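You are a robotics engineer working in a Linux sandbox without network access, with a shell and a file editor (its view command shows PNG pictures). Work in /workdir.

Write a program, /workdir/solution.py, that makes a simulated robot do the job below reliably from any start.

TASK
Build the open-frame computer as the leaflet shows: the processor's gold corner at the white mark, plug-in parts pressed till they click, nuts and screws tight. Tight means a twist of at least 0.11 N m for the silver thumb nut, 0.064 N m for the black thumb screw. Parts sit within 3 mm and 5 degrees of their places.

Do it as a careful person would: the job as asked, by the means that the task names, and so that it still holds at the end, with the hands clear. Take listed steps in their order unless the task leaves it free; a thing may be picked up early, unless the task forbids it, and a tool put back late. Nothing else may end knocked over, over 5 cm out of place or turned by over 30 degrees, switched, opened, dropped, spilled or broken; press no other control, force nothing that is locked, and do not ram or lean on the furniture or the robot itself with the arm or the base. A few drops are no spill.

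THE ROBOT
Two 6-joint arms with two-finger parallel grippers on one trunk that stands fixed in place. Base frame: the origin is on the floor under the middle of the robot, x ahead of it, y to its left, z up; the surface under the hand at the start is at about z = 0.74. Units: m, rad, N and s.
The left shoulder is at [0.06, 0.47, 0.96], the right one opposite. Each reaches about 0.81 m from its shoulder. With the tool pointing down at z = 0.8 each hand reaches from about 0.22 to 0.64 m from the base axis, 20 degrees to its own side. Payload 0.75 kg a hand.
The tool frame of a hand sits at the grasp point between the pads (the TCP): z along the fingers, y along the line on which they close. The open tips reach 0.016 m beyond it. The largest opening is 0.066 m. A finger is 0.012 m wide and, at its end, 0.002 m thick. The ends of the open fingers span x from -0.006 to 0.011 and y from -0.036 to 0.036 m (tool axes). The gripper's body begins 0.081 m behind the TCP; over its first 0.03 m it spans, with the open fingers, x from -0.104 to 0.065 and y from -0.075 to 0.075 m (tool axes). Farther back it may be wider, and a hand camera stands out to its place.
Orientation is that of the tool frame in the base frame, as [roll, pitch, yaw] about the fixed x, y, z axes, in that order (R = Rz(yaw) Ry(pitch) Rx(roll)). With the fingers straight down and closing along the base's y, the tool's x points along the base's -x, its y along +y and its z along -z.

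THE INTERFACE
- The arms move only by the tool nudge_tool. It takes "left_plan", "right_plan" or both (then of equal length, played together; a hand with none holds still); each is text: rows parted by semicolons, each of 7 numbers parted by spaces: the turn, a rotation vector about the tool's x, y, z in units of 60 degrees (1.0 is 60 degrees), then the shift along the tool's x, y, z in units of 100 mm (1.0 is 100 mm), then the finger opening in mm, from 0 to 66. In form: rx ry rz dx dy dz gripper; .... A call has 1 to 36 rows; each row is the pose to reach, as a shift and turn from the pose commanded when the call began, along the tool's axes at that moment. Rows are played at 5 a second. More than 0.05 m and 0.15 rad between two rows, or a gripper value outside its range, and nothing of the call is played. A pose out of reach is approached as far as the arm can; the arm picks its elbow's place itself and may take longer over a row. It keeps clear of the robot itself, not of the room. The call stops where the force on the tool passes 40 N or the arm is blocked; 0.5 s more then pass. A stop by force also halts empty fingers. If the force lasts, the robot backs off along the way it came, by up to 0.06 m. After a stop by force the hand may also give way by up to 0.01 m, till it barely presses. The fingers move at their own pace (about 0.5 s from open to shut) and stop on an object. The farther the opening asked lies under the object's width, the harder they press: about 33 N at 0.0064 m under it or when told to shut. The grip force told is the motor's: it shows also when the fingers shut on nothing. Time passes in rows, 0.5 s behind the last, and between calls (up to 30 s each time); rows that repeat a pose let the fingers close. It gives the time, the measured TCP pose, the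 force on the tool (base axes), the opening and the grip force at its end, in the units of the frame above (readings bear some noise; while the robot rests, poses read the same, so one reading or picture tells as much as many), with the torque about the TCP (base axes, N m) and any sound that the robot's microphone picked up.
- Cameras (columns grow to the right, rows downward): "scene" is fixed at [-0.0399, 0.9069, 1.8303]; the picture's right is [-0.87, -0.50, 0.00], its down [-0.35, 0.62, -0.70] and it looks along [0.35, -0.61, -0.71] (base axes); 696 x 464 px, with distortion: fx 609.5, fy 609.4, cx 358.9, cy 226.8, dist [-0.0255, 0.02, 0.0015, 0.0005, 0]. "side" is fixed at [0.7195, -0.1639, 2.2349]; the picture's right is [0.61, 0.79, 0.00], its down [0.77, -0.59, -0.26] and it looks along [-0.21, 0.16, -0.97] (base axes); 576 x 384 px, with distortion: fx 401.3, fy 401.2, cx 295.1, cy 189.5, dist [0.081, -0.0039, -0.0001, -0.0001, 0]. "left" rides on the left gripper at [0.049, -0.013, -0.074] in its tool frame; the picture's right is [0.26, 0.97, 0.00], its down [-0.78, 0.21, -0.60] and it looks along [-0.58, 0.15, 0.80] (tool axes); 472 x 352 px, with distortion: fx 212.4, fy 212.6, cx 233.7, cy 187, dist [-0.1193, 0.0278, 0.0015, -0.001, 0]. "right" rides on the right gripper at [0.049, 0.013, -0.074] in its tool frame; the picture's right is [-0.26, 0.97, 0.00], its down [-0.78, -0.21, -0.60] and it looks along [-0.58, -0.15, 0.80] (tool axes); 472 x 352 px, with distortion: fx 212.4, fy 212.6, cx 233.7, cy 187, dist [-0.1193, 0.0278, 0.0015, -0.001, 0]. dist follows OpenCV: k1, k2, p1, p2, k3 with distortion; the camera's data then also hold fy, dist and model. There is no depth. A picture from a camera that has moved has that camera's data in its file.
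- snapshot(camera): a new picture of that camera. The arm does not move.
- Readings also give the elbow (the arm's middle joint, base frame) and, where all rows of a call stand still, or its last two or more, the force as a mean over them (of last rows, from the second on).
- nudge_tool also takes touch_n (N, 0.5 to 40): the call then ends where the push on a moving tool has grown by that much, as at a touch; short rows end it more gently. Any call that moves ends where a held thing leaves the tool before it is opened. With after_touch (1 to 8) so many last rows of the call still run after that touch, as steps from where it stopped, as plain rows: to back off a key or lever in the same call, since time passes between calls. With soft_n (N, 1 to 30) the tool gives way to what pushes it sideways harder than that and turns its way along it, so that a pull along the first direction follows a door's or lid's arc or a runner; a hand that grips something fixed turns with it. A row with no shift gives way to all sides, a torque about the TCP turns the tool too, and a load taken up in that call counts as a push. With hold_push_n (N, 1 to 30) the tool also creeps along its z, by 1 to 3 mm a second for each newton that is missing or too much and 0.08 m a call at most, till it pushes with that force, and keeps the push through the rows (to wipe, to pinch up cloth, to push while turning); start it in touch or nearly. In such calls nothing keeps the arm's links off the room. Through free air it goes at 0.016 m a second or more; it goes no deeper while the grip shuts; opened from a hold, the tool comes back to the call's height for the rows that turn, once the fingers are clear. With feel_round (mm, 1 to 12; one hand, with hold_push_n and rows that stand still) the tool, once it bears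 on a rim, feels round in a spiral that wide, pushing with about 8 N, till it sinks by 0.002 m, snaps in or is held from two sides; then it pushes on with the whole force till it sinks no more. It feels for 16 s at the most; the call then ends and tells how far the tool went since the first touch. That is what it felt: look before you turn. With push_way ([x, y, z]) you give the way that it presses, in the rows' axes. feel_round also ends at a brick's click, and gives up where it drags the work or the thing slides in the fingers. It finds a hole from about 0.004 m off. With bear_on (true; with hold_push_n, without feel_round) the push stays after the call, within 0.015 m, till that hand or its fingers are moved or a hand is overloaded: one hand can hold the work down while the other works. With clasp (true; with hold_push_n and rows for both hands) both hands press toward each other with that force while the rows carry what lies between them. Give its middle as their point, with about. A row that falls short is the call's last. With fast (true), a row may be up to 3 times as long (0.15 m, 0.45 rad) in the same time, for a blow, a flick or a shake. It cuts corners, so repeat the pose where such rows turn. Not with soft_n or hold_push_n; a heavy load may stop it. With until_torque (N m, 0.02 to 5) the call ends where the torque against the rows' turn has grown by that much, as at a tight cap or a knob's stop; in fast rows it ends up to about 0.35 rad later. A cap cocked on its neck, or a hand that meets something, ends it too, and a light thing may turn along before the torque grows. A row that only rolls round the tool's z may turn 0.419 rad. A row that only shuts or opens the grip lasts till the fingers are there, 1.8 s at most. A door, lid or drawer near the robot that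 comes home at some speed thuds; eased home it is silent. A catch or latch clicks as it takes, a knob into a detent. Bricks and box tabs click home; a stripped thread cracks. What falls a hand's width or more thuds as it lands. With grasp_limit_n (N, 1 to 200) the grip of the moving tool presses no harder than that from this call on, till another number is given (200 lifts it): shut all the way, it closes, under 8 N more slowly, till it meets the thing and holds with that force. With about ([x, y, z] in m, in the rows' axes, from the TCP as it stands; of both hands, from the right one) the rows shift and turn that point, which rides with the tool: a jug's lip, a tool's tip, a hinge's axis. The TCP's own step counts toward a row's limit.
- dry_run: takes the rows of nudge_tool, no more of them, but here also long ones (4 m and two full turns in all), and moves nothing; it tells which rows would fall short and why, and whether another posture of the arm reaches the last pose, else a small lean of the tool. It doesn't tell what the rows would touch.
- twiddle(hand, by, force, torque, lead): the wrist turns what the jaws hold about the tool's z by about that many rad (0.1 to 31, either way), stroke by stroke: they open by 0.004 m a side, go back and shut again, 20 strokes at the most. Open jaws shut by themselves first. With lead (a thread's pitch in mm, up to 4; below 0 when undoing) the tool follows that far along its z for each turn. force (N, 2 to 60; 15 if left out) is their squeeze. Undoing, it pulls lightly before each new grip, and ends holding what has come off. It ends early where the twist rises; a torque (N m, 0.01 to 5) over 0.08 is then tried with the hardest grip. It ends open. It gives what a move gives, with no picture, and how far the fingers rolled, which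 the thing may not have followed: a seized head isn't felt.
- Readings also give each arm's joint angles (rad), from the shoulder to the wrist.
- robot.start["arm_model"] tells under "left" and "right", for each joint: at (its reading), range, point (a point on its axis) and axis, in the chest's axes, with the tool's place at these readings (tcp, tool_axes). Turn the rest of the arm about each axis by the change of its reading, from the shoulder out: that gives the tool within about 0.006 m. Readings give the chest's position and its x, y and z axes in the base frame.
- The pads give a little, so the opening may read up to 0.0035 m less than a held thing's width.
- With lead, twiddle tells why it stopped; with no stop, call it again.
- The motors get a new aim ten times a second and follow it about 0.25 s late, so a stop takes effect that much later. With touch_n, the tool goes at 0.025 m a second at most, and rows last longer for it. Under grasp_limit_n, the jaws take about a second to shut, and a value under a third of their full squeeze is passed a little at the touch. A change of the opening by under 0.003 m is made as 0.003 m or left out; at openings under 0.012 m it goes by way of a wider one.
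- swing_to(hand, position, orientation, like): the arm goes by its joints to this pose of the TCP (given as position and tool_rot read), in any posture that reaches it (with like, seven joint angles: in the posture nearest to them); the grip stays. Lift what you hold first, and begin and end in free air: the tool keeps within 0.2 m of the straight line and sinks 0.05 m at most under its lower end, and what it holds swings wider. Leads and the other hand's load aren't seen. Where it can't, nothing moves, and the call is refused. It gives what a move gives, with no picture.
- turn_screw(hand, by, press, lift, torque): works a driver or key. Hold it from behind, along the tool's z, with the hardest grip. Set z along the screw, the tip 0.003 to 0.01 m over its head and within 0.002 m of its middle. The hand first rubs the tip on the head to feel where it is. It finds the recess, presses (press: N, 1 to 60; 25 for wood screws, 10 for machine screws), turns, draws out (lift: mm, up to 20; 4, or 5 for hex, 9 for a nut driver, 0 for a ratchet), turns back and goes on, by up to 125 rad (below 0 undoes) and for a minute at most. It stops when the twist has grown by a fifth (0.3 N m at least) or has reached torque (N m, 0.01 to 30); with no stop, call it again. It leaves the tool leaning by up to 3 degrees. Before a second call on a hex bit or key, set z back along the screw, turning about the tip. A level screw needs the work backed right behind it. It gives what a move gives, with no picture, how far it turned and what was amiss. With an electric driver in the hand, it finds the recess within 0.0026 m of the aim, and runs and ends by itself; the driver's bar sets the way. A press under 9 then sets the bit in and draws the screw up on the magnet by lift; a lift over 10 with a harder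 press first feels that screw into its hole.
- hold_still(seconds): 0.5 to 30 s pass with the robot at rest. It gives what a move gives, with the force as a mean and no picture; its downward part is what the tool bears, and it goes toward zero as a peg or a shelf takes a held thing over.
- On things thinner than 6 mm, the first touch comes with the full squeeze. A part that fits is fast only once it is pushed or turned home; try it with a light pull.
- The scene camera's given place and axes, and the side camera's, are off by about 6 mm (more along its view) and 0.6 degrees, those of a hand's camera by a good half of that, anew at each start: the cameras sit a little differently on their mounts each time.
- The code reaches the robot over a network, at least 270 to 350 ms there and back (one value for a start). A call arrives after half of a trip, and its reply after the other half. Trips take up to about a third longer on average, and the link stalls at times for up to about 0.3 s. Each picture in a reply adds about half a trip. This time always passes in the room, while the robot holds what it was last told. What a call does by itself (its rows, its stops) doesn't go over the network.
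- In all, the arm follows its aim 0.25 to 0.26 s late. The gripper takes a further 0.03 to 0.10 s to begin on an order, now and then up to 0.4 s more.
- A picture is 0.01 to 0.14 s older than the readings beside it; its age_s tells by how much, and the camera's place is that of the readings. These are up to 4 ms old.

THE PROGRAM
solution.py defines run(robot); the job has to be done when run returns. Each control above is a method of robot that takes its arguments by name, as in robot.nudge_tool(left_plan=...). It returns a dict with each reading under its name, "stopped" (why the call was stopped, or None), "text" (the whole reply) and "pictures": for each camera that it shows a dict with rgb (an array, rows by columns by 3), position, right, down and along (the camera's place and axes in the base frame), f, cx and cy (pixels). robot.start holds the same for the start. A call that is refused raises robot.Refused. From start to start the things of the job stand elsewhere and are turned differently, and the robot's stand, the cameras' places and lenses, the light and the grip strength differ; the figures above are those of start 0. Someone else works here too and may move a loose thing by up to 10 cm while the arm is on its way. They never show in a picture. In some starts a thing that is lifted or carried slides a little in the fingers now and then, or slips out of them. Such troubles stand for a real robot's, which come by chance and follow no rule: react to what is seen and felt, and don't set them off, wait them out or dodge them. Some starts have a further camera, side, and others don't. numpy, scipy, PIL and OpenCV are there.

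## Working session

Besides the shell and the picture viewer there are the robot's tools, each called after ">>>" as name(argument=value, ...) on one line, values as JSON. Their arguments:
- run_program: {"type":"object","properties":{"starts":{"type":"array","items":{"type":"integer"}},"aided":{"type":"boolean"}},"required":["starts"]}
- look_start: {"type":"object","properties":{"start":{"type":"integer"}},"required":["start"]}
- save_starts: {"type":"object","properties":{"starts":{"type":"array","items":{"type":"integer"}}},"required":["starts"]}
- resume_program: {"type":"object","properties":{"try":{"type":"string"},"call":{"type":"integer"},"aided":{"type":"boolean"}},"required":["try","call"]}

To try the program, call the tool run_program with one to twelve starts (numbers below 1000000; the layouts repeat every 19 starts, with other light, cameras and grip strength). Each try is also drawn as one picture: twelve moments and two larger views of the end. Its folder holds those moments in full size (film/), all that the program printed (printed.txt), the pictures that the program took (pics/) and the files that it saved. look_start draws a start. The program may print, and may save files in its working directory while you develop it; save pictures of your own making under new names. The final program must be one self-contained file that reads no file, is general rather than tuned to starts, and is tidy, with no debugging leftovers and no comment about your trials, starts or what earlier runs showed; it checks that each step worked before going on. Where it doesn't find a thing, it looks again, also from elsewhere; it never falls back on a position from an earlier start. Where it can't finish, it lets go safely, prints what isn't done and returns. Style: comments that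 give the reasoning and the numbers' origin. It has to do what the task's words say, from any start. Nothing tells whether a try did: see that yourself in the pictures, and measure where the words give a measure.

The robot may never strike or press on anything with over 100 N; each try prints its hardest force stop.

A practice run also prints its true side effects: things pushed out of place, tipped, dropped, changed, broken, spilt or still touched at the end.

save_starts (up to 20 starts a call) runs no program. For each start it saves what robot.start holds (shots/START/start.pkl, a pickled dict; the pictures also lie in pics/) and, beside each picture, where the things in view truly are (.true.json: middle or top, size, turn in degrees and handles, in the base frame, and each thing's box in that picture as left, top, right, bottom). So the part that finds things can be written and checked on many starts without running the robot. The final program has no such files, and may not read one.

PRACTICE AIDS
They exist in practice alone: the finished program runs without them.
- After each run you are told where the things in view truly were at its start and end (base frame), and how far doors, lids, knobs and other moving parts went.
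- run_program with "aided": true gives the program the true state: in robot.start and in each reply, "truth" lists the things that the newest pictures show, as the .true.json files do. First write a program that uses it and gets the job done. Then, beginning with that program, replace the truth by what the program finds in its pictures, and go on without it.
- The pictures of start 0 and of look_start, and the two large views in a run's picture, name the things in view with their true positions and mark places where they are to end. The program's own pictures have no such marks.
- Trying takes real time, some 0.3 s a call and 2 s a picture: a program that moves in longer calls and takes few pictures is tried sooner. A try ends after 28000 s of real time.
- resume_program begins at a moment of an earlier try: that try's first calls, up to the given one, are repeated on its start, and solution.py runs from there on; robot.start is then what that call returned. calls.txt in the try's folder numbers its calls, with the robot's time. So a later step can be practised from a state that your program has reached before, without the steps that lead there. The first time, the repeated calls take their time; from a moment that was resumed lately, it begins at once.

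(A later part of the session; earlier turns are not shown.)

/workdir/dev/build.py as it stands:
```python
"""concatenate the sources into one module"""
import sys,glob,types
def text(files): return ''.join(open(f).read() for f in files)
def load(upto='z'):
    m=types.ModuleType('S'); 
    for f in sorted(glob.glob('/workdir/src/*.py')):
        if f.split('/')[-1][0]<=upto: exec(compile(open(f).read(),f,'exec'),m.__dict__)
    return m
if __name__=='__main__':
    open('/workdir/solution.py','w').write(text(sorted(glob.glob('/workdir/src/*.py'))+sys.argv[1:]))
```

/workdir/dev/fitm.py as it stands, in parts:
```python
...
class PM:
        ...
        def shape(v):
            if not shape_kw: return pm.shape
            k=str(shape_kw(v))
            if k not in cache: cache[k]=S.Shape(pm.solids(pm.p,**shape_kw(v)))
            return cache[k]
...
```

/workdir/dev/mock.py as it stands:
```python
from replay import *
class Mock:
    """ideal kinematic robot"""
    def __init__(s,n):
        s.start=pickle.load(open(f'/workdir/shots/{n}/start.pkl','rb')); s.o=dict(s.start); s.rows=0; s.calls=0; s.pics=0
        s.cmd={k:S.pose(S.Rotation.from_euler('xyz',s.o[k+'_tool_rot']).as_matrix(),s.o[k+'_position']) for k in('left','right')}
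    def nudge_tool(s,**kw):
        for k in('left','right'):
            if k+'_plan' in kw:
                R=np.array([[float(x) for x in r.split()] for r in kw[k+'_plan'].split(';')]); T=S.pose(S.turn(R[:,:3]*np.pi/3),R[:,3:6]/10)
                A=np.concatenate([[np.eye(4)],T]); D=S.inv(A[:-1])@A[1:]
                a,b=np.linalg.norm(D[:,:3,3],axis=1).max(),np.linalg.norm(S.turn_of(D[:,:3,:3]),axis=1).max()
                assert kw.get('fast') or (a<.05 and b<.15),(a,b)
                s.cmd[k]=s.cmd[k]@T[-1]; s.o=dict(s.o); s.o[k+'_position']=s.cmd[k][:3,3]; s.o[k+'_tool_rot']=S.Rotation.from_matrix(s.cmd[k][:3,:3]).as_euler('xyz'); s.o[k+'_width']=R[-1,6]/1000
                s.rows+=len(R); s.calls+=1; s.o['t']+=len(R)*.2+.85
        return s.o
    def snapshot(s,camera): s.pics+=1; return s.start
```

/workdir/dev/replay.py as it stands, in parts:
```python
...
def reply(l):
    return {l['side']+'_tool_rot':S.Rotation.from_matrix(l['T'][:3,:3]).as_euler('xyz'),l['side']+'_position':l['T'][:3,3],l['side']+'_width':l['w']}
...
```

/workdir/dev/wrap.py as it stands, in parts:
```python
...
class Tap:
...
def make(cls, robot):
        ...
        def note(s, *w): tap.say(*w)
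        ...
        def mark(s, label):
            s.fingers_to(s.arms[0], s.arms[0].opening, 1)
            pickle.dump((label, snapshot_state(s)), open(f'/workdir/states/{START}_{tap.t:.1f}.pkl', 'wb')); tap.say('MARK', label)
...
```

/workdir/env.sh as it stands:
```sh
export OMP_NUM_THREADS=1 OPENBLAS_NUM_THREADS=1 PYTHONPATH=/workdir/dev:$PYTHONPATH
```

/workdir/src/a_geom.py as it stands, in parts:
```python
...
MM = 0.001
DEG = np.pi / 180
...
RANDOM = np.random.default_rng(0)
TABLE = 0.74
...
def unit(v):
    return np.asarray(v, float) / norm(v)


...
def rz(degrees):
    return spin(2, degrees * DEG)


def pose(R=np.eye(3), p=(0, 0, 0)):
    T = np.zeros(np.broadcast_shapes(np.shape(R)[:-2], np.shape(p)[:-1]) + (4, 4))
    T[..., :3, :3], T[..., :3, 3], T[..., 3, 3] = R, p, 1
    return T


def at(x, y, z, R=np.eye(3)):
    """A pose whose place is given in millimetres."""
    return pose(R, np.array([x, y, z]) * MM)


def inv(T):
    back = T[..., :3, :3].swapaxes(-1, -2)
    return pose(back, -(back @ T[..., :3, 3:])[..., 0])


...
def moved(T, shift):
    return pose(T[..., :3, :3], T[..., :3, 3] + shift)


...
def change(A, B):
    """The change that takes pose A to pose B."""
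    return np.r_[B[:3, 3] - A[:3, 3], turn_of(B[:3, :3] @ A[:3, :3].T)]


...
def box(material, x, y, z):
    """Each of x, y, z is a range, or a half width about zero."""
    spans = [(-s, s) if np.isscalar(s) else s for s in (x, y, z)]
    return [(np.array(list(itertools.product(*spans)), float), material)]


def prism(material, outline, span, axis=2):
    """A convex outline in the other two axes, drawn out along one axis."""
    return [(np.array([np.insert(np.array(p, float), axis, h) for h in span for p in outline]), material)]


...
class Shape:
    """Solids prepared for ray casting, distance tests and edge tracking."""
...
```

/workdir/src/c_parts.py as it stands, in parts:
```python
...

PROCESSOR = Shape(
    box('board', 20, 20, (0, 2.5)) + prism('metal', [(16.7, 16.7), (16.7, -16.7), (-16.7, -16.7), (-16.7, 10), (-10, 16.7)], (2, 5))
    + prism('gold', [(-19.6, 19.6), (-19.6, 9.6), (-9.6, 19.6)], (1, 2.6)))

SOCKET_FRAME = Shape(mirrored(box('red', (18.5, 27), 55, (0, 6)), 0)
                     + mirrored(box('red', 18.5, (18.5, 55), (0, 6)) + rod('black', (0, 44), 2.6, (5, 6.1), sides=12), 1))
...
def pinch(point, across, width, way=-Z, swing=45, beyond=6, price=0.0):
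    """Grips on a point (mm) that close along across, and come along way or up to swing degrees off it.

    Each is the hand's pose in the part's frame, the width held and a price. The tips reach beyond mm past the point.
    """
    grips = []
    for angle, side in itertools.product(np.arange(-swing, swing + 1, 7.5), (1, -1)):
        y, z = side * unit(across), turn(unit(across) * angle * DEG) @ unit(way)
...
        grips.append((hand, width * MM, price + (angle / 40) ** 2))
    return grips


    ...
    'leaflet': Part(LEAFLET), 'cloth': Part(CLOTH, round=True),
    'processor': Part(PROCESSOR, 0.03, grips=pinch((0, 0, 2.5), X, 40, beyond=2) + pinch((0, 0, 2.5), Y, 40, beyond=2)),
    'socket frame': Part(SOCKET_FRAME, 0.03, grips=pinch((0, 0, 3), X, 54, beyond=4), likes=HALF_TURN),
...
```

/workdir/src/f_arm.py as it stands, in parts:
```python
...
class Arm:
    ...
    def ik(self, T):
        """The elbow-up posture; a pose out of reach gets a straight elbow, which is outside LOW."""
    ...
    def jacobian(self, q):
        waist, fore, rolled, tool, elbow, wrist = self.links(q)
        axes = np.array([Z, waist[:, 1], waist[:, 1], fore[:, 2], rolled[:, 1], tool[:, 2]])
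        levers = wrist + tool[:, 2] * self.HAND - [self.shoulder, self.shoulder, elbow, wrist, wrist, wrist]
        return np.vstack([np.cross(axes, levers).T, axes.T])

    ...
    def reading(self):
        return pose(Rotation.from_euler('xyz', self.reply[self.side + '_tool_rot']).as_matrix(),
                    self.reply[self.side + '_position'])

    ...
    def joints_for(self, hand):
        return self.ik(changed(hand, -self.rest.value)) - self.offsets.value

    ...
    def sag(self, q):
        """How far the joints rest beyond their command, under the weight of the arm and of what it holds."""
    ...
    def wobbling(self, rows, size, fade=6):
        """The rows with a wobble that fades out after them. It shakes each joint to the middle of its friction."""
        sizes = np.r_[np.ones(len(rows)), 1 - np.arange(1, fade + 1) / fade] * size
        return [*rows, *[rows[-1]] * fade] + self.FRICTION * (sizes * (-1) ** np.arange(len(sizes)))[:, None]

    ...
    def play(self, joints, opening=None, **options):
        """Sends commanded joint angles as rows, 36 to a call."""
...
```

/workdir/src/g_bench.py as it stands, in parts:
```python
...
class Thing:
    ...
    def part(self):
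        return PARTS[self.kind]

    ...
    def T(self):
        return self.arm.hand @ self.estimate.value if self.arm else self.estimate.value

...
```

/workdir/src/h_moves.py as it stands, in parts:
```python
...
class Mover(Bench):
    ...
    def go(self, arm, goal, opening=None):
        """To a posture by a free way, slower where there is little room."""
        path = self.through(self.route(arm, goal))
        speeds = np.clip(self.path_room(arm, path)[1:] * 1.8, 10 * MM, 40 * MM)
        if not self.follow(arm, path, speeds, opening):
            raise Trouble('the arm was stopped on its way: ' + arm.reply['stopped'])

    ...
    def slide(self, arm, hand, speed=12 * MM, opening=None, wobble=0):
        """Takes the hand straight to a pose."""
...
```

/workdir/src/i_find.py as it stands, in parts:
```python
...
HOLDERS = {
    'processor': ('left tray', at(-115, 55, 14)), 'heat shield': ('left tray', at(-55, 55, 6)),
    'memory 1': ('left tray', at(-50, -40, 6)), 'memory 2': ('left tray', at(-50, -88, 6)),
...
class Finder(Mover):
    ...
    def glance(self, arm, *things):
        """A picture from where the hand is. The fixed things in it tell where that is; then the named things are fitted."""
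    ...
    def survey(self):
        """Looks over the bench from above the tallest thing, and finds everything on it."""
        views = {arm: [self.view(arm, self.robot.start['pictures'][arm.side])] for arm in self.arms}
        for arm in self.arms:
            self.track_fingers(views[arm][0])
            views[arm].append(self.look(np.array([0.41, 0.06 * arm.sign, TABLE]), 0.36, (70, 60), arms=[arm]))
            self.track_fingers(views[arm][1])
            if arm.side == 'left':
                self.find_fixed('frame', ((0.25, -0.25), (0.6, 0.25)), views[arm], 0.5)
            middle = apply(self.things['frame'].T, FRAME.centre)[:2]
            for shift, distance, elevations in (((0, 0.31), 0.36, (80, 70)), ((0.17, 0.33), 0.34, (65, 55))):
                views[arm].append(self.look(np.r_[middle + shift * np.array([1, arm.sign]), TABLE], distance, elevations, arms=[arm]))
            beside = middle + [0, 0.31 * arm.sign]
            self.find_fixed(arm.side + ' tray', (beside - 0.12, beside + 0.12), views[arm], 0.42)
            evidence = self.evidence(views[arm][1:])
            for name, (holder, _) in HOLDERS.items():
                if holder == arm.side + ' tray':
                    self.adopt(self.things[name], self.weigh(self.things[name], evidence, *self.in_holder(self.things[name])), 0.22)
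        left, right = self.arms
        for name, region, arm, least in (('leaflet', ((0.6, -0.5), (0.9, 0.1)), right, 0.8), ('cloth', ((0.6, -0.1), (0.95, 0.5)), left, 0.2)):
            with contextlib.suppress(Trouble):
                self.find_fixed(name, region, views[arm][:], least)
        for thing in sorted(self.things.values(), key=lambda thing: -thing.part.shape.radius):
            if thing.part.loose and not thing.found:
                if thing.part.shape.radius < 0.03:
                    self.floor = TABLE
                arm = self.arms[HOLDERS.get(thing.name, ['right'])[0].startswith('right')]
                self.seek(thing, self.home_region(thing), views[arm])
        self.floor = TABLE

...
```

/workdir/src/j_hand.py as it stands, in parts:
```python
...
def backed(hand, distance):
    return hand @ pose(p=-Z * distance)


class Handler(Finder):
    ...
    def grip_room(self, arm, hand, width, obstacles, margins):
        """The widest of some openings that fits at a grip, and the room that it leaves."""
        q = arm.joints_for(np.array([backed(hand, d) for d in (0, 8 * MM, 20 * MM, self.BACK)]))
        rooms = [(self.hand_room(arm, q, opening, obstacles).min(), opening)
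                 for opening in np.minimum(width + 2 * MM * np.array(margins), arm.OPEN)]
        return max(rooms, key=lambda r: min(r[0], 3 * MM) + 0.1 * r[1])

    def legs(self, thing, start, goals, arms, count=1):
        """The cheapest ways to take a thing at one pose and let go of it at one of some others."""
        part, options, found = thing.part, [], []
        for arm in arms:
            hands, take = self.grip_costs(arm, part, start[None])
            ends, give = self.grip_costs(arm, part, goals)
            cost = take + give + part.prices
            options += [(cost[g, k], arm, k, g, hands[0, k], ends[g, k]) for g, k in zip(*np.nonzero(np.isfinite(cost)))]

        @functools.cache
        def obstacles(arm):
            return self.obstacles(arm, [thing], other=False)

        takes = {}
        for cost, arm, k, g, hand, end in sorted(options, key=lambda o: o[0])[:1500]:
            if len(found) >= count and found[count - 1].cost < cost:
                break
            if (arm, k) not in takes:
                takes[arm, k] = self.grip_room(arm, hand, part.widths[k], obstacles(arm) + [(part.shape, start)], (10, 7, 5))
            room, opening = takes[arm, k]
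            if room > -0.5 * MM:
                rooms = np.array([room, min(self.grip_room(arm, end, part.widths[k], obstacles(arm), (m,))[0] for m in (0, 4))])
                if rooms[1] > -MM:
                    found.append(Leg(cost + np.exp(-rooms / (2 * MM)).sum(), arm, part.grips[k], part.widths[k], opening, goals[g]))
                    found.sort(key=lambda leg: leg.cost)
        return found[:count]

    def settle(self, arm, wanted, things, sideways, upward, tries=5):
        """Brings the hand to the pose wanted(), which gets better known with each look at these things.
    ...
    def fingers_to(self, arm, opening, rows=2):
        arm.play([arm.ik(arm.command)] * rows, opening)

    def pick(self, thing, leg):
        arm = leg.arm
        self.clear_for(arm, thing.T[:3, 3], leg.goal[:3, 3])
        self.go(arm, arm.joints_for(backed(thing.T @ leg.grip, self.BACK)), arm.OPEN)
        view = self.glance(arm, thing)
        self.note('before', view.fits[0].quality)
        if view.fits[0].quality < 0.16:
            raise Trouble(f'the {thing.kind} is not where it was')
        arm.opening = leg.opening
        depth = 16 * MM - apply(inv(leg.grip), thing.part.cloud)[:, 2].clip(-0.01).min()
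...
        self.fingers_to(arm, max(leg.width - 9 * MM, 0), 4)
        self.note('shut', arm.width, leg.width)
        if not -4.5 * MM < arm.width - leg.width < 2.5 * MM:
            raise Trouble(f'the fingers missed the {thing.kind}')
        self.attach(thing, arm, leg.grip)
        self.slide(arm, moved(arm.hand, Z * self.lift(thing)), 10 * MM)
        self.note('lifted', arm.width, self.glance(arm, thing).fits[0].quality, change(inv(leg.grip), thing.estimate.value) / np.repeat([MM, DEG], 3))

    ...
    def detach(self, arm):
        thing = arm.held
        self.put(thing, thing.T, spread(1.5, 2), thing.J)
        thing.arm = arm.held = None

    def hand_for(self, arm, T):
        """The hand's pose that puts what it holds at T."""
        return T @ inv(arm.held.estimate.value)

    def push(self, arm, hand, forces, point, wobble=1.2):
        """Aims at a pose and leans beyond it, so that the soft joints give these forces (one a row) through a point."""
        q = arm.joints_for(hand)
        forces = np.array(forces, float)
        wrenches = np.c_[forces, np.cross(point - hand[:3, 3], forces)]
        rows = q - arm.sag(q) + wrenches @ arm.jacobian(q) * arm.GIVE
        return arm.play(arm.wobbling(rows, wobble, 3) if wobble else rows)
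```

View /tmp/a.png

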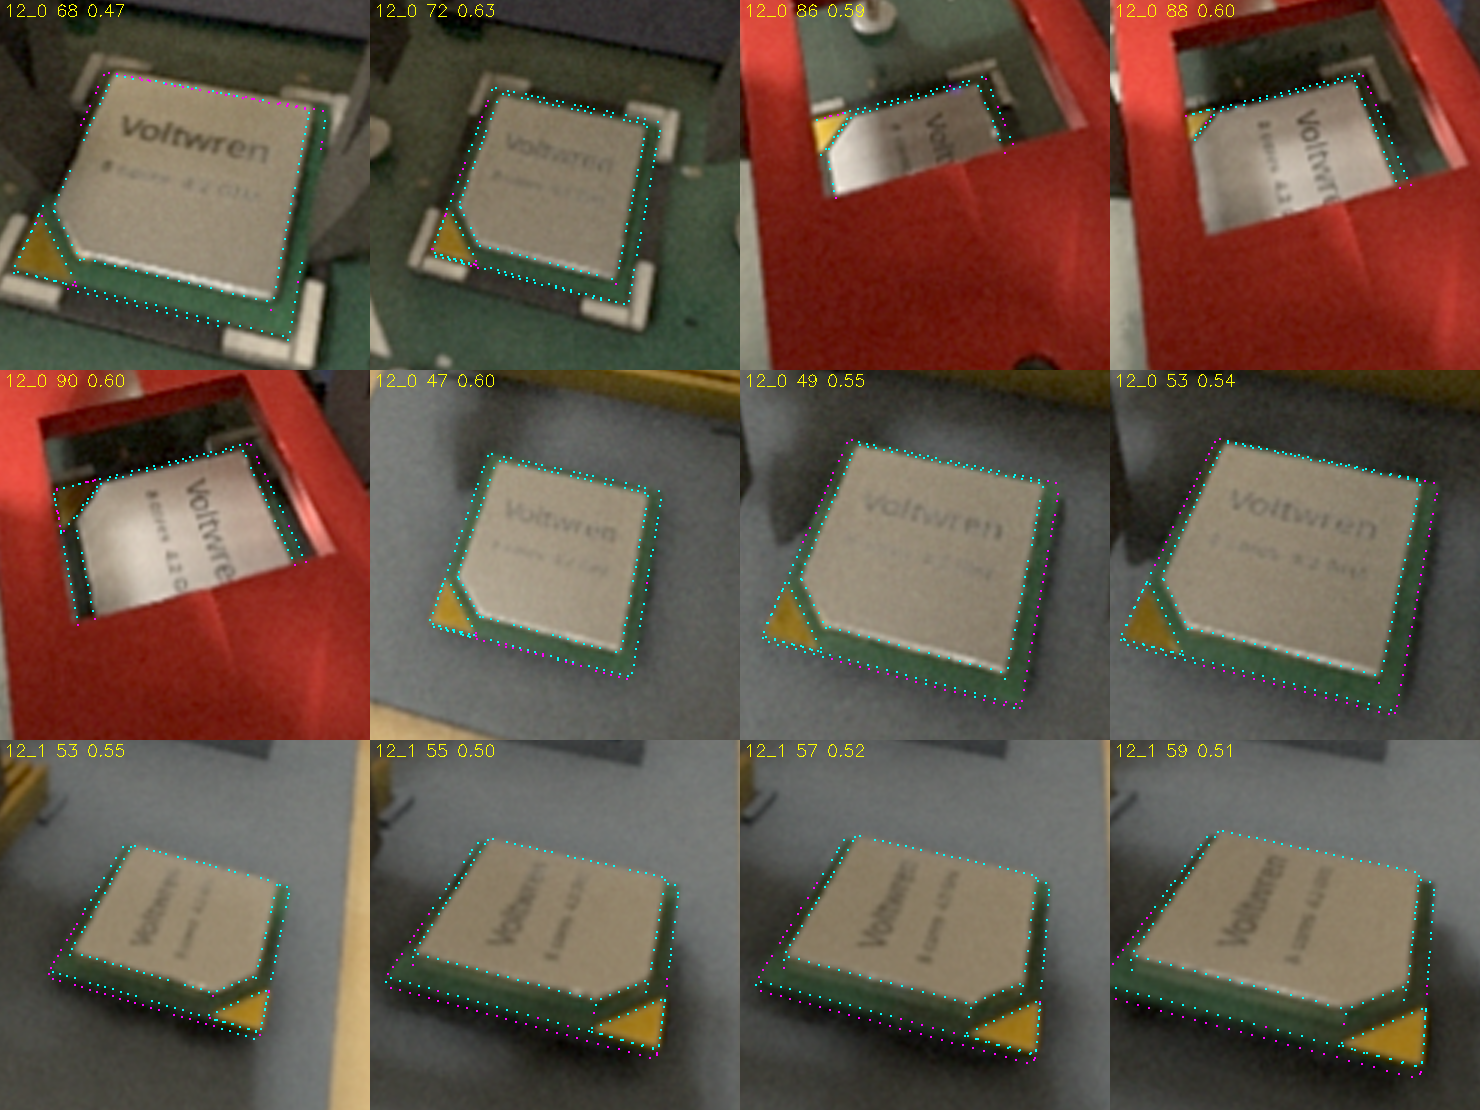

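```bash
cd /workdir; . ./env.sh; python3 - <<'E'
def sub(f,a,b):
    t=open(f).read(); assert a in t,(f,a); open(f,'w').write(t.replace(a,b,1))
t=open('src/c_parts.py').read(); a=t.index("PROCESSOR = "); b=t.index("SOCKET_FRAME = ")
t=t[:a]+"""PROCESSOR = Shape(
    box('board', 20, 20, (0, 1.8)) + prism('gold', [(-20, 20), (-20, 10), (-10, 20)], (0.5, 1.9))
    + prism('metal', [(17.1, 17.1), (17.1, -17.1), (-17.1, -17.1), (-17.1, 10.4), (-10.4, 17.1)], (1.6, 5)))

"""+t[b:]
t=t.replace("pinch((0, 0, 2.5), X, 40, beyond=2) + pinch((0, 0, 2.5), Y, 40, beyond=2)","pinch((0, 0, 1.8), X, 34, beyond=0) + pinch((0, 0, 1.8), Y, 34, beyond=0)")
t=t.replace("""        hand = pose(np.c_[np.cross(y, z), y, z], np.array(point) * MM) @ at(0, 0, beyond - 16)
""","""        hand = pose(np.c_[np.cross(y, z), y, z], np.array(point) * MM) @ at(0, 0, beyond - 16)
        if beyond == 0:  # On a ledge: a leaning hand stands on the corners of its tips.
            hand = moved(hand, -unit(way) * max(np.array([-6, 10]) * (hand[:3, 0] @ unit(way))) * MM)
""")
open('src/c_parts.py','w').write(t)
sub('src/j_hand.py',"""                takes[arm, k] = self.grip_room(arm, hand, part.widths[k], obstacles(arm) + [(part.shape, start)], (10, 7, 5))
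""","""                itself, margins = ([], (1.6,)) if part.shape is PROCESSOR else ([(part.shape, start)], (10, 7, 5))
                takes[arm, k] = self.grip_room(arm, hand, part.widths[k], obstacles(arm) + itself, margins)
""")
sub('src/j_hand.py',"""        self.settle(arm, lambda: backed(thing.T @ leg.grip, depth + 4 * MM), [thing], 2 * MM, 4 * MM, 2)
        self.settle(arm, lambda: thing.T @ leg.grip, [thing], 1.2 * MM, 1.2 * MM)
""","""        if thing.part.shape is PROCESSOR:
            self.settle(arm, lambda: moved(thing.T @ leg.grip, Z * 8 * MM), [thing], 0.8 * MM, 3 * MM)
            self.push(arm, thing.T @ leg.grip, -Z * np.array([[0], [0], [0.5], [1], [1.5], [2], [2]]), thing.T[:3, 3], 1.6)
            self.glance(arm, thing)
            self.note('landed', change(thing.T @ leg.grip, arm.hand)[:3] / MM)
        else:
            self.settle(arm, lambda: backed(thing.T @ leg.grip, depth + 4 * MM), [thing], 2 * MM, 4 * MM, 2)
            self.settle(arm, lambda: thing.T @ leg.grip, [thing], 1.2 * MM, 1.5 * MM)
""")
sub('src/j_hand.py',"arm.wobbling(rows, wobble, 3)","arm.wobbling(rows, wobble, 4)")
sub('src/i_find.py',"""            if thing.part.loose and not thing.found:
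                if thing.part.shape.radius < 0.03:
                    self.floor = TABLE
""","""            if thing.part.loose and not thing.found and not thing.part.round:
""")
sub('src/i_find.py',"at(-115, 55, 14))","at(-115.4, 55.5, 14.4))")
E
cat > dev/x4.py <<'E'
SEATS = {'processor': (at(0, 0, 21.4), 2.6), 'socket frame': (at(0, 0, 23.8), 13)}
def trials(B, name):
    th = B.things[name]; fr = B.things['frame']; seat, entry = SEATS[name]
    leg, = B.legs(th, th.T, fr.T @ seat @ th.part.likes, B.arms); arm = leg.arm; local = inv(fr.T) @ leg.goal
    B.note('LEG', name, arm.side, leg.cost, leg.opening, (th.T @ leg.grip)[:3, 2], (th.T @ leg.grip)[:3, 0])
    B.pick(th, leg); off = np.zeros(3)
    want = lambda h: B.hand_for(arm, moved(fr.T @ local, Z * h * MM + off))
    def rel(tag):
        d = change(fr.T @ local, th.T) / np.repeat([MM, DEG], 3); B.note(tag, d, arm.reply[arm.side + '_contact_force'], arm.width * 1e3); return d
    B.go(arm, arm.joints_for(want(entry + 25))); B.glance(arm, th); rel('over')
    for trial, (method, size) in enumerate([('own', 0), ('feel', 0), ('own', 1), ('feel', 1), ('own', 2), ('feel', 2), ('own', 2), ('feel', 3), ('own', 0)]):
        off = rz(RANDOM.uniform(0, 360)) @ X * size * MM; B.note('TRIAL', method, off * 1e3)
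        B.settle(arm, lambda: want(entry + 6), [th], 1.2 * MM, 3.5 * MM, 3); rel('hover')
        if method == 'feel':
            arm.play([arm.ik(arm.command)] * 2, hold_push_n=6, feel_round=4, push_way=list(arm.hand[:3, :3].T @ -Z)); arm.command = arm.reading(); d = rel('felt')
        else:
            B.push(arm, want(entry), -Z * np.array([[0], [0], [0], [1], [2], [3]]), th.T[:3, 3], 1.5); d = rel('down'); fix = np.zeros(3)
            for k in range(4):
                if d[2] < entry - 1.6: break
                fix -= 0.5 * (d[:3] * MM - off) * [1, 1, 0]
                n = np.arange(16); ring = np.c_[np.cos(n * .55 + k), np.sin(n * .55 + k), 0 * n] * (1.2 + .6 * k) * MM * np.minimum(1, np.minimum(n + 1, 15 - n) / 2)[:, None]
                B.push(arm, moved(want(entry), fix + ring), -Z * 3 + 0 * ring, th.T[:3, 3], 1.5); d = rel('ring')
        B.glance(arm, th); rel('seen')
        if trial < 8: B.slide(arm, moved(arm.hand, Z * (entry + 6 - d[2]) * MM), 5 * MM)
    B.push(arm, want(0), -Z * np.array([[1], [2], [2]]), th.T[:3, 3]); rel('rest')
    B.fingers_to(arm, min(leg.width + 6 * MM, arm.OPEN)); B.detach(arm); B.slide(arm, backed(arm.hand, B.BACK)); v = B.glance(arm, th); rel('after %.2f' % v.fits[0].quality)
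def run(robot):
    B = make(Handler, robot)
    if not B.label: B.survey(); B.mark('surveyed')
    for name in SEATS:
        try: trials(B, name)
        except Exception: B.note(traceback.format_exc()[-600:])
        B.mark(name)
E
python3 - <<'E'
t=open('/workdir/src/j_hand.py').read()
a=t.index("        q = arm.joints_for(hand)\n        forces"); 
t=t[:a]+"""        forces = np.array(forces, float)
        q = np.broadcast_to(arm.joints_for(hand), (len(forces), 6))
        wrenches = np.c_[forces, np.cross(point - arm.hand[:3, 3], forces)]
        rows = q - arm.sag(q[-1]) + wrenches @ arm.jacobian(q[-1]) * arm.GIVE
        return arm.play(arm.wobbling(rows, wobble, 4) if wobble else rows)
"""
open('/workdir/src/j_hand.py','w').write(t)
E
python3 dev/build.py dev/wrap.py dev/x4.py
```

```text
(no output)
```

>>> run_program(starts=[10,1], aided=true)

```text
start 10: the program ran to its end; ended at 620 s after 197 calls; force stops 0; side effects: none; picture: runs/015_start10/film.png
truly, at the start (base frame, m): processor middle [0.297, 0.375, 0.756], turned -90.0 degrees; red socket frame middle [0.362, -0.255, 0.757], turned -90.0 degrees; cooler fan middle [0.6, 0.421, 0.786], turned 121.0 degrees; silver thumb nut middle [0.309, -0.215, 0.753], turned -172.0 degrees; silver thumb nut middle [0.25, -0.281, 0.749], turned -86.0 degrees; gold heat shield middle [0.357, 0.375, 0.752], turned -90.0 degrees; memory module middle [0.362, 0.28, 0.765], turned -90.0 degrees; memory module middle [0.362, 0.232, 0.765], turned -90.0 degrees; tower cooler middle [0.512, 0.37, 0.807], turned -90.0 degrees; sound card middle [0.439, -0.328, 0.8], turned -90.0 degrees; graphics card middle [0.517, -0.299, 0.8], turned -90.0 degrees; black thumb screw middle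 [0.297, -0.33, 0.759], turned -90.0 degrees; black thumb screw middle [0.27, -0.363, 0.753], turned 65.0 degrees; purple system disk middle [0.512, 0.245, 0.796], turned -90.0 degrees; open computer frame middle [0.407, 0.01, 0.801], turned -90.0 degrees; card holder middle [0.412, -0.3, 0.761], turned -90.0 degrees
truly, at the end (base frame, m): processor middle [0.355, -0.012, 0.763], turned -90.0 degrees; red socket frame middle [0.354, -0.012, 0.767], turned 90.0 degrees; cooler fan middle [0.6, 0.421, 0.786], turned 121.0 degrees; silver thumb nut middle [0.309, -0.215, 0.753], turned -172.0 degrees; silver thumb nut middle [0.25, -0.281, 0.749], turned -86.0 degrees; gold heat shield middle [0.357, 0.375, 0.752], turned -90.0 degrees; memory module middle [0.362, 0.28, 0.765], turned -90.0 degrees; memory module middle [0.362, 0.232, 0.765], turned -90.0 degrees; tower cooler middle [0.512, 0.37, 0.807], turned -90.0 degrees; sound card middle [0.44, -0.328, 0.8], turned -90.0 degrees; graphics card middle [0.518, -0.299, 0.8], turned -90.0 degrees; black thumb screw middle [0.297, -0.33, 0.759], turned -90.0 degrees; black thumb screw middle [0.27, -0.363, 0.753], turned 65.0 degrees; purple system disk middle [0.512, 0.245, 0.796], turned -90.0 degrees; open computer frame middle [0.407, 0.01, 0.801], turned -90.0 degrees; card holder middle [0.412, -0.3, 0.761], turned -90.0 degrees

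start 1: the program ran to its end; ended at 620 s after 208 calls; force stops 0; side effects: none; picture: runs/015_start1/film.png
truly, at the start (base frame, m): processor middle [0.3, 0.277, 0.756], turned -88.0 degrees; red socket frame middle [0.372, -0.366, 0.757], turned -95.0 degrees; cooler fan middle [0.425, 0.277, 0.792], turned -88.0 degrees; silver thumb nut middle [0.32, -0.307, 0.753], turned 43.0 degrees; silver thumb nut middle [0.273, -0.358, 0.753], turned -89.0 degrees; gold heat shield middle [0.36, 0.279, 0.752], turned -88.0 degrees; memory module middle [0.368, 0.184, 0.765], turned -88.0 degrees; memory module middle [0.37, 0.137, 0.765], turned -88.0 degrees; tower cooler middle [0.601, 0.292, 0.776], turned 79.0 degrees; sound card middle [0.443, -0.445, 0.8], turned -95.0 degrees; graphics card middle [0.508, -0.294, 0.778], turned 173.0 degrees; black thumb screw middle [0.301, -0.435, 0.759], turned -95.0 degrees; black thumb screw middle [0.27, -0.479, 0.753], turned 62.0 degrees; purple system disk middle [0.52, 0.155, 0.796], turned -88.0 degrees; open computer frame middle [0.407, -0.09, 0.801], turned -90.0 degrees; memory holder middle [0.417, 0.226, 0.754], turned -88.0 degrees
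truly, at the end (base frame, m): processor middle [0.294, 0.283, 0.756], turned -86.0 degrees; red socket frame middle [0.355, -0.111, 0.767], turned -90.0 degrees; cooler fan middle [0.426, 0.278, 0.792], turned -88.0 degrees; silver thumb nut middle [0.32, -0.307, 0.753], turned 43.0 degrees; silver thumb nut middle [0.273, -0.358, 0.753], turned -89.0 degrees; gold heat shield middle [0.37, 0.281, 0.755], turned -90.0 degrees; memory module middle [0.371, 0.186, 0.765], turned -88.0 degrees; memory module middle [0.372, 0.138, 0.765], turned -88.0 degrees; tower cooler middle [0.602, 0.292, 0.776], turned 79.0 degrees; sound card middle [0.443, -0.445, 0.8], turned -95.0 degrees; graphics card middle [0.508, -0.294, 0.778], turned 173.0 degrees; black thumb screw middle [0.301, -0.435, 0.759], turned -95.0 degrees; black thumb screw middle [0.27, -0.479, 0.753], turned 62.0 degrees; purple system disk middle [0.521, 0.157, 0.796], turned -87.0 degrees; open computer frame middle [0.407, -0.09, 0.801], turned -90.0 degrees; card holder middle [0.418, -0.415, 0.761], turned -95.0 degrees
```

```bash
cd /workdir; for r in 015_start10; do grep -v "seek\|settle\|fits" runs/$r/log.txt | cut -c1-260 ; done
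```

```text
30 152 MARK surveyed
30 152 LEG processor left 1.83 0.0372 [-0.009 -0.113 -0.994] [-0.006 0.994 -0.113]
33 160 before 0.634
39 172 landed [-1.6 0.5 0.2]
40 175 shut 0.0327 0.034
42 177 lifted 0.0327 0.455 [-1 0.1 1.3 0 -0.3 -0.3]
44 182 over [-2.1 -3.9 25.4 -0.1 -0.9 -0.5] [2.2 -3.7 -1.6] 32.7
44 182 TRIAL own [-0 -0 0]
49 192 hover [0.7 0.5 6.2 0.1 0 0.1] [-0.8 -0.3 -2.3] 32.7
50 195 down [-0.689 -0.193 0.048 -0.015 -0.078 -0.05] [4 -6.1 2.5] 32.7
51 195 seen [-0.724 0.036 0.164 0.102 -0.181 0.066] [4 -6.1 2.5] 32.7
52 197 TRIAL feel [0 -0 0]
56 205 hover [2 -0.9 8.3 -0.2 -0.2 0.1] [6.1 -9 -2] 32.7
57 223   * nudge_tool None the left tool went since the first touch: [-0.0044, 0.004, -0.003]
57 223 felt [0.4 -1.1 -1.1 -1.5 -0.7 -0.2] [-7.5 10.5 9.7] 32.7
58 223 seen [0.4 -0.9 -1.1 -1.4 -0.7 -0.2] [-7.5 10.5 9.7] 32.7
59 226 TRIAL own [0.969 0.246 0]
64 235 hover [0.2 1.4 5.4 0.3 0.2 0.1] [8.9 -10.2 -3.8] 32.7
65 237 down [-1.4 2.9 1.6 0.5 0.1 -0.1] [-5 7.2 2.8] 32.7
66 242 ring [0.231 0.137 -0.203 0.659 0.236 -0.202] [1.1 -0.3 0.5] 32.7
67 242 seen [0.31 0.155 -0.131 0.641 0.164 -0.186] [1.1 -0.3 0.5] 32.7
68 245 TRIAL feel [0.639 -0.769 0]
70 247 hover [-0.1 -0.6 7.3 0.4 0.1 0] [2.4 -4.9 -1.7] 32.7
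71 266   * nudge_tool None the left tool went since the first touch: [-0.0011, 0.0031, -0.0023]
71 266 felt [0.6 -2 -0.7 -0.6 -0.5 0.3] [4.5 -5.5 7.4] 32.7
72 266 seen [0.6 -1.7 -0.5 -0.7 -0.6 0.4] [4.5 -5.5 7.4] 32.7
73 269 TRIAL own [-1.9 0.6 0]
79 278 hover [0.6 -1.3 11.4 -0.7 -0.3 0.1] [5.3 -6.1 -0.7] 32.7
80 282 down [-3.8 1.1 2.2 0.2 0 -0.1] [-5.8 8.1 1.8] 32.7
81 287 ring [-3.6 0.5 1.5 0.3 0.3 -0.1] [0.4 0 4.4] 32.7
82 292 ring [-3.5 0.7 1.6 0.6 0.3 -0.2] [-7.6 9.2 3.3] 32.7
83 296 ring [-3.8 0.7 1.5 0.5 0.2 -0.5] [-2.3 4.2 3.5] 32.7
84 301 ring [-1.1 0.1 0.5 0.3 0.2 -0.1] [0.5 -1.7 1.1] 32.7
85 301 seen [-1 0.1 0.6 0.1 0.1 -0.1] [0.5 -1.7 1.1] 32.7
86 304 TRIAL feel [1.3 1.5 0]
89 309 hover [0.9 1.3 8.3 0.1 0.1 -0.1] [-1.2 1.4 -1.9] 32.7
90 323   * nudge_tool stopped in row 2 (left hand): it sank and bears again, or is held from two sides; the commanded pose is now the measured one the left tool went since the first touch: [-0.0041, 0.0027, -0.0029] / stopped in row 2 (left hand): it sank and 
90 323 felt [-0.3 -0.3 0.1 -2.4 -1.5 0.3] [-3 4.9 0] 32.7
91 323 seen [-0.3 -0 -0.1 -2.3 -1.5 0.3] [-3 4.9 0] 32.7
92 325 TRIAL own [-1.9 0.5 0]
96 331 hover [-0.9 -0.4 12.1 -0.1 -0.3 -0.1] [-5.9 8.9 0.7] 32.7
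97 335 down [-0.484 -0.472 -0.805 -0.241 -0.276 -0.112] [-1.7 1.6 0.4] 32.7
98 335 seen [-0.343 -0.135 -0.567 -0.164 -0.327 -0] [-1.7 1.6 0.4] 32.7
99 338 TRIAL feel [2.8 1.1 0]
103 345 hover [3.4 0.8 7.5 -0.2 -0 -0.1] [1.9 -4.8 -2.5] 32.7
104 364   * nudge_tool None the left tool went since the first touch: [-0.0007, -0.0013, -0.0001]
104 364 felt [5.4 -5.4 2.2 -2.1 -0.6 -2.1] [-3.9 -0.1 7.9] 32.7
105 364 seen [5.4 -5.3 2.2 -1.7 -0.8 -2] [-3.9 -0.1 7.9] 32.7
106 367 TRIAL own [0 -0 0]
111 376 hover [0.3 0.6 8.6 0.2 0 0] [3.9 -6 -2.1] 32.7
112 378 down [-0.2 0.9 1.4 0.1 0.2 0.2] [4.2 -6 -0.1] 32.7
113 383 ring [-0.97 0.506 0.545 0.251 0.064 0.021] [0 -1.6 -0.2] 32.7
114 383 seen [-0.787 0.465 0.538 0.278 0.002 0.082] [0 -1.6 -0.2] 32.7
115 386 rest [-0.822 0.503 0.633 -0.124 -0.118 0.063] [-2.5 1.9 -0.6] 32.7
118 390 after 0.68 [-0.173 0.603 0.597 0.595 -0.323 0.668] [6.9 -10.1 -1] 39.9
119 392 MARK processor
119 392 LEG socket frame right 1.72 0.064 [-0.048 -0.287 -0.957] [0.025 -0.958 0.287]
122 402 before 0.436
128 414 shut 0.0531 0.054
130 416 lifted 0.0531 0.677 [0.1 -0.4 2.3 1.4 -0.2 0.7]
132 425 over [0.1 -2.4 37.4 -0.2 -0.4 -0.4] [-1.4 -2 -1.7] 53.1
132 425 TRIAL own [-0 0 0]
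134 429 hover [0.2 -0 21.5 0.4 -0.2 0] [-3.3 -5.1 0.2] 53.1
135 433 down [-0.9 -1.4 8.9 -0.5 0.1 -0] [-2.9 -4.4 1.8] 53.1
136 433 seen [-0.7 -1.5 9.1 -0.2 0.2 -0] [-2.9 -4.4 1.8] 53.1
137 436 TRIAL feel [0 0 0]
140 441 hover [-0 0.7 17.4 0.2 -0.1 -0] [1.1 3 -3.4] 53.1
141 460   * nudge_tool None the right tool went since the first touch: [-0.0022, 0.0038, -0.0011]
141 460 felt [1.2 9.4 13.2 1.8 -1.3 -0.5] [2.4 2.6 9.7] 53.1
142 460 seen [1.1 9.2 13.8 1.3 -1.2 -0.4] [2.4 2.6 9.7] 53.1
143 462 TRIAL own [-0.981 -0.193 0]
146 468 hover [-1 0.9 18.8 0.2 -0.1 -0.1] [3.5 5.4 -3.4] 53.1
147 471 down [-0.9 -1.7 12.6 -0.1 0.1 -0] [-0.5 0.6 0] 53.1
148 476 ring [-1.2 -1.8 7.8 -0.4 0.1 -0] [-0.1 0.4 -4.9] 53.1
149 476 seen [-0.8 -1.5 8.1 -0.1 0.2 -0.1] [-0.1 0.4 -4.9] 53.1
150 478 TRIAL feel [0.549 0.836 0]
152 481 hover [1 0.4 20.9 0.2 -0 0.1] [1.1 1.4 -2.8] 53.1
153 500   * nudge_tool None the right tool went since the first touch: [-0.0037, 0.0039, -0.001]
153 500 felt [0.6 8.2 13.3 1.8 -1.3 -0.2] [-0.6 0.3 8.6] 53.1
154 500 seen [0.6 8.3 13.9 1.3 -1 -0.1] [-0.6 0.3 8.6] 53.1
155 503 TRIAL own [1.9 -0.6 0]
159 508 hover [1.3 0.2 17.8 0.1 0.2 0.2] [6 9.8 -3.5] 53.1
160 512 down [-0.4 -1.4 11.8 -0 0 0] [1.2 2.9 1.4] 53.1
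161 517 ring [-0.7 -1.5 7.8 -0.2 0.3 0.1] [-1.3 1.5 -3.5] 53.1
162 517 seen [-0.6 -1.5 7.7 0 0.4 0] [-1.3 1.5 -3.5] 53.1
163 520 TRIAL feel [1.9 -0.5 0]
167 527 hover [1.8 0.4 19.5 0.2 -0.2 0.1] [2.3 4.2 -2.5] 53.1
168 546   * nudge_tool None the right tool went since the first touch: [-0.0014, 0.0027, -0.0009]
168 546 felt [3.5 7.2 13.8 1.8 -1.4 -1] [1.2 0.8 8.1] 53.1
169 546 seen [3.4 7.5 13.9 1.3 -1.2 -0.9] [1.2 0.8 8.1] 53.1
170 548 TRIAL own [-1.7 -1.1 0]
172 551 hover [-2 -0.4 18.2 -0.2 0.1 1.1] [0.9 2.2 -4.2] 53.1
173 554 down [-1.6 -2.2 15 0.1 -0.1 -0.1] [0.5 0.3 2.1] 53.1
174 559 ring [-0.8 -1.6 12.2 -0 -0.1 -0.2] [1.3 3.5 -3.1] 53.1
175 564 ring [-1 -1.8 11.3 0 -0.2 -0.1] [2.2 3.9 -2.7] 53.1
176 564 seen [-0.8 -1.6 11.4 0.2 -0.1 -0.2] [2.2 3.9 -2.7] 53.1
177 567 TRIAL feel [1.4 -2.7 0]
181 573 hover [0.9 -3.5 18.4 -0.2 0.1 0.1] [0.1 1 -1.3] 53.1
182 592   * nudge_tool None the right tool went since the first touch: [-0.0031, 0.0033, -0.0009]
182 592 felt [1.3 4.3 13.3 1.3 -0.9 -0.2] [-1.3 -0.9 8.3] 53.1
183 592 seen [1.3 4.3 13.8 1.2 -0.9 -0.1] [-1.3 -0.9 8.3] 53.1
184 595 TRIAL own [-0 0 0]
189 604 hover [2.1 0.1 19.6 0 -0.1 0.1] [3.2 4.5 -3.8] 53.1
190 606 down [-0.6 -1.8 13.1 -0.2 0.2 -0.1] [-3.6 -3.4 1.6] 53.1
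191 611 ring [-0.4 -1.5 8.3 -0.5 0.4 -0.1] [4.1 5.4 -0.7] 53.1
192 611 seen [-0.6 -1.4 8.4 -0.3 0.4 -0.1] [4.1 5.4 -0.7] 53.1
193 614 rest [-0.5 -1 1.5 -0 0.2 -0.2] [-1.1 -1.5 2] 53.1
196 618 after 0.43 [-0.429 -0.143 0.502 0.552 0.058 -0.108] [-0.9 -0.6 -1] 60.1
197 620 MARK socket frame
```

```bash
cd /workdir; . ./env.sh; grep -v "seek" runs/015_start1/log.txt | cut -c1-200 | head -42;  grep -v "seek\|settle\|fits" runs/015_start1/log.txt | cut -c1-120 | tail -75 | grep -v "feel\|felt\|nudge\|seen" | tail -42; grep seek runs/015_start10/log.txt | cut -c1-100
```

```text
24 111 MARK surveyed
24 111 LEG processor left 2.7 0.0372 [0.021 -0.487 -0.873] [-0.037 0.872 -0.488]
27 121 before 0.569
29 125 fits [[0.5 133.5]]
29 125 settle [0.5 -2.1 1] [-0.173 -0.172 -0.326]
30 129 settle [1.7 -1 1.5] [-0.454 -0.277 0.307]
31 131 settle [1 -0.5 1] [-0.284 -0.269 0.021]
32 133 settle [0.118 0.523 0.885] [-0.069 -0.101 -0.009]
34 136 landed [-2.7 0.1 -3.4]
35 144 shut 0.0336 0.034
37 145 lifted 0.0336 0.0416 [-2.1 -0 -2.8 0 -0.4 0]
39 151 over [-3.8 -4.8 33.3 -0.5 -0.4 -0] [-5.8 7.3 -0.7] 25.1
39 151 TRIAL own [-0 -0 0]
41 154 fits [[0.2 78.1]]
41 154 settle [0.7 5.2 -10.2] [0.361 0.871 0.215]
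43 158 fits [[0.1 97.5]]
43 158 settle [-1.2 -1 4.8] [-0.146 0.096 -0.113]
44 161 settle [-1 -1.7 5.8] [-0.374 -0.008 -0.106]
44 161 hover [1 1.8 2.8 0.4 0 0.1] [4.3 -5.6 -2.7] 25.1
45 164 down [1.9 0.2 2.1 0.1 0.1 0.1] [4.2 -5.4 5.4] 24.8
46 168 ring [0.5 1.5 2.1 0.3 -0.1 0.1] [4.3 -6.2 4.5] 24.8
47 173 ring [-0.5 1.8 2 0.5 -0.1 0] [-6.3 10.1 4.9] 25.1
48 178 ring [0.3 -0.5 2.2 0.1 0 0] [3.7 -6.1 4.2] 24.8
49 183 ring [0 -0.4 2.3 0.3 0.2 0.1] [-4.9 10.1 6.4] 25.1
50 183 seen [-0.2 -0.5 2.1 0.3 0.2 0.1] [-4.9 10.1 6.4] 25.1
51 185 TRIAL feel [-0 -0 0]
53 188 fits [[0.2 100]]
53 188 settle [0.6 -1.9 5.1] [-1.1 0.1 -0]
55 191 fits [[0 87.6]]
55 191 settle [-0.233 0.858 0.714] [0.026 -0.046 -0.174]
55 191 hover [0.2 -0.9 7.9 -0 0 0.2] [7.8 -12.8 -3.3] 25.1
56 210   * nudge_tool None the left tool went since the first touch: [0.0002, 0.0009, -0.0001]
56 210 felt [4.1 -3.8 2.8 -3.2 -1.6 1.9] [1.4 1.5 12.2] 25.1
57 210 seen [3.7 -3.7 2.9 -3.2 -1.4 2] [1.4 1.5 12.2] 25.1
58 213 TRIAL own [-0.325 -0.946 0]
60 215 fits [[0.1 87.1]]
60 215 settle [6.4 1.8 1.5] [-0.6 0.2 1.2]
61 218 settle [7.1 1.4 4.5] [-0.509 -0.46 0.789]
63 220 fits [[0.1 92.2]]
63 220 settle [0.2 -0.3 4] [-0.216 -0.095 0.073]
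63 220 hover [-0.6 -0.6 4.5 0.2 0.1 -0.1] [-0.7 0.8 -2] 25.1
64 224 down [-1.5 -0.8 2.5 -0 -0.1 -0.2] [-2.7 3 4.5] 25.3
104 358 ring [1.6 -1.3 1.9 0.4 0.3 -0.1] [0.3 -0.3 5.3] 25.1
105 363 ring [2.2 -0 1.8 0.3 0.3 -0.3] [-2.5 3.6 5] 25.1
106 368 ring [2.8 -1.4 1.9 0.4 0.3 -0.3] [-2.2 4.7 3.6] 25.1
110 372 hover [0.2 2.6 8 0.1 -0.1 -0] [2.4 -2.7 -2.2] 25.1
113 395 TRIAL own [-0 -0 0]
118 403 hover [-2.9 2.2 2.4 0.5 0 -0.5] [3.1 -3.2 -2.1] 25.1
119 406 down [-2.9 1.3 1.2 0.5 0.1 -0.4] [-6.5 11.2 4.2] 25.1
120 411 ring [-0.9 -0.4 1.4 0.3 0.3 -0.3] [2.7 -4.1 4.5] 24.8
121 416 ring [-0.4 -0 1.4 0.1 -0 -0.1] [5.5 -7.8 5.3] 24.8
122 420 ring [-1.1 1.3 1.4 0.4 0.3 -0.3] [0.2 1.3 4.1] 25.1
123 425 ring [0.9 -0.3 1.3 0.2 0.1 -0.2] [1.7 -2.9 4.5] 24.8
125 428 rest [0.6 -0.2 1.6 -0.2 -0.1 -0.1] [3.7 -6 4.1] 25.1
128 432 after 0.17 [-0.4 -0.3 1.8 -1.4 -0.9 0.6] [2.2 -0.8 -1.7] 40
129 434 MARK processor
129 434 LEG socket frame right 0.987 0.066 [0.01 0.004 -1] [-0.076 -0.997 -0.005]
132 444 before 0.416
138 456 shut 0.0531 0.054
140 458 lifted 0.0531 0.534 [-0.421 -0.045 0.736 -0.295 0.344 -0.023]
142 463 over [-0.6 1.8 36.4 0.1 0.3 0.3] [2.3 2.5 -1.3] 53.1
142 463 TRIAL own [0 -0 0]
147 473 hover [-0.3 -1.6 16.9 -0.3 0.1 -0.1] [1 2 -2.7] 53.1
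148 476 down [-0.8 -1.2 8.9 -0.1 0.2 0.1] [-1.2 -0.9 -1.8] 53.1
154 487 hover [-0.4 0.2 18.6 -0.1 0.1 -0] [0.3 0.1 -2.7] 53.1
157 502 TRIAL own [-0.423 0.906 0]
161 508 hover [0.1 1.9 21.8 0 -0.2 0] [-6.1 -7.1 1.1] 53.1
162 511 down [-0.9 -0.8 8.9 -0.3 0.2 -0.1] [-1.4 -2.5 -1.2] 53.1
166 516 hover [-0.6 0.2 17.1 -0.2 0.2 0] [1.2 0.9 -2.2] 53.1
169 532 TRIAL own [1.9 -0.6 0]
175 541 hover [2.2 0.7 18 0.2 -0.1 -0.2] [4.3 4.4 -4] 53.1
176 545 down [0.2 -0.9 11.2 -0.3 0.4 0.3] [-2.9 -2.5 -0.6] 53.1
180 550 hover [-2.6 -1.6 16.7 -0.3 0.3 0.1] [0.5 0.3 -3.6] 53.1
183 565 TRIAL own [-2 -0 0]
188 574 hover [-3.9 1 18.3 -0.1 0.3 -0.1] [0.2 0.6 -1.1] 53.1
189 577 down [-2.7 -0.2 13.4 0.2 -0.1 0] [-2.4 -3.4 2.7] 53.1
190 581 ring [-1 -0.7 8.7 -0 0 -0.1] [0.5 -0.5 -2.2] 53.1
194 586 hover [-3.2 -0.1 18.4 0.7 0.2 0] [-0.9 -2.1 -2.3] 53.1
197 601 TRIAL own [0 0 0]
201 607 hover [-0.1 1.2 20.8 -0.1 -0.3 0.1] [-1.2 -1.9 -1.4] 53.1
202 611 down [-0.9 -1 10 -0 0.1 0.1] [-1.6 -2.4 -0.5] 53.1
204 614 rest [-0.1 1 -0.3 0.1 0 0.1] [-1.6 -2.3 2.5] 53.1
207 618 after 0.58 [-0.053 0.439 0.417 -0.312 -0.125 0.052] [1.7 2.8 0.1] 60
208 620 MARK socket frame
15 49 seek graphics card 0 0.395 0.287 0 [0.519 -0.296 0.799] [0.004 -0.009 1]
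17 68 seek graphics card 1 0.414 0.347 1 [0.517 -0.297 0.799] [0.001 -0.01 1]
19 80 seek graphics card 2 0.392 0.224 2 [0.518 -0.297 0.8] [0.008 -0.009 1]
19 80 seek sound card 0 0.66 0.331 0 [0.441 -0.325 0.801] [0.006 -0.007 1]
21 95 seek sound card 1 0.655 0.381 1 [0.44 -0.326 0.798] [0.006 -0.018 1]
21 95 seek fan 0 0.69 0.622 0 [0.6 0.429 0.787] [-0.073 -0.051 0.996]
23 108 seek fan 1 0.542 0.515 1 [0.598 0.425 0.787] [-0.005 -0.004 1]
25 118 seek fan 2 0.562 0.551 2 [0.598 0.426 0.788] [0.004 0.028 1]
27 132 seek fan 3 0.542 0.534 3 [0.597 0.425 0.787] [0.002 0.02 1]
27 132 seek socket frame 0 0.495 -0.125 0 [0.364 -0.256 0.756] [-0.021 -0.08 0.997]
29 146 seek socket frame 1 0.592 0.265 1 [0.364 -0.253 0.756] [-0.052 -0.029 0.998]
```

```bash
cd /workdir; . ./env.sh; python3 dev/show.py 15_1:27,29,34,37+15_10:33,39,42,51 processor 60 raw; sed -n 30,40p runs/015_start1/calls.txt
```

```text
30 128.7 s nudge_tool
31 130.9 s nudge_tool
32 133.2 s nudge_tool
33 136.2 s nudge_tool
34 136.5 s snapshot
35 143.6 s nudge_tool
36 145.2 s nudge_tool
37 145.5 s snapshot
38 150.8 s nudge_tool
39 151.1 s snapshot
40 154.5 s nudge_tool
```

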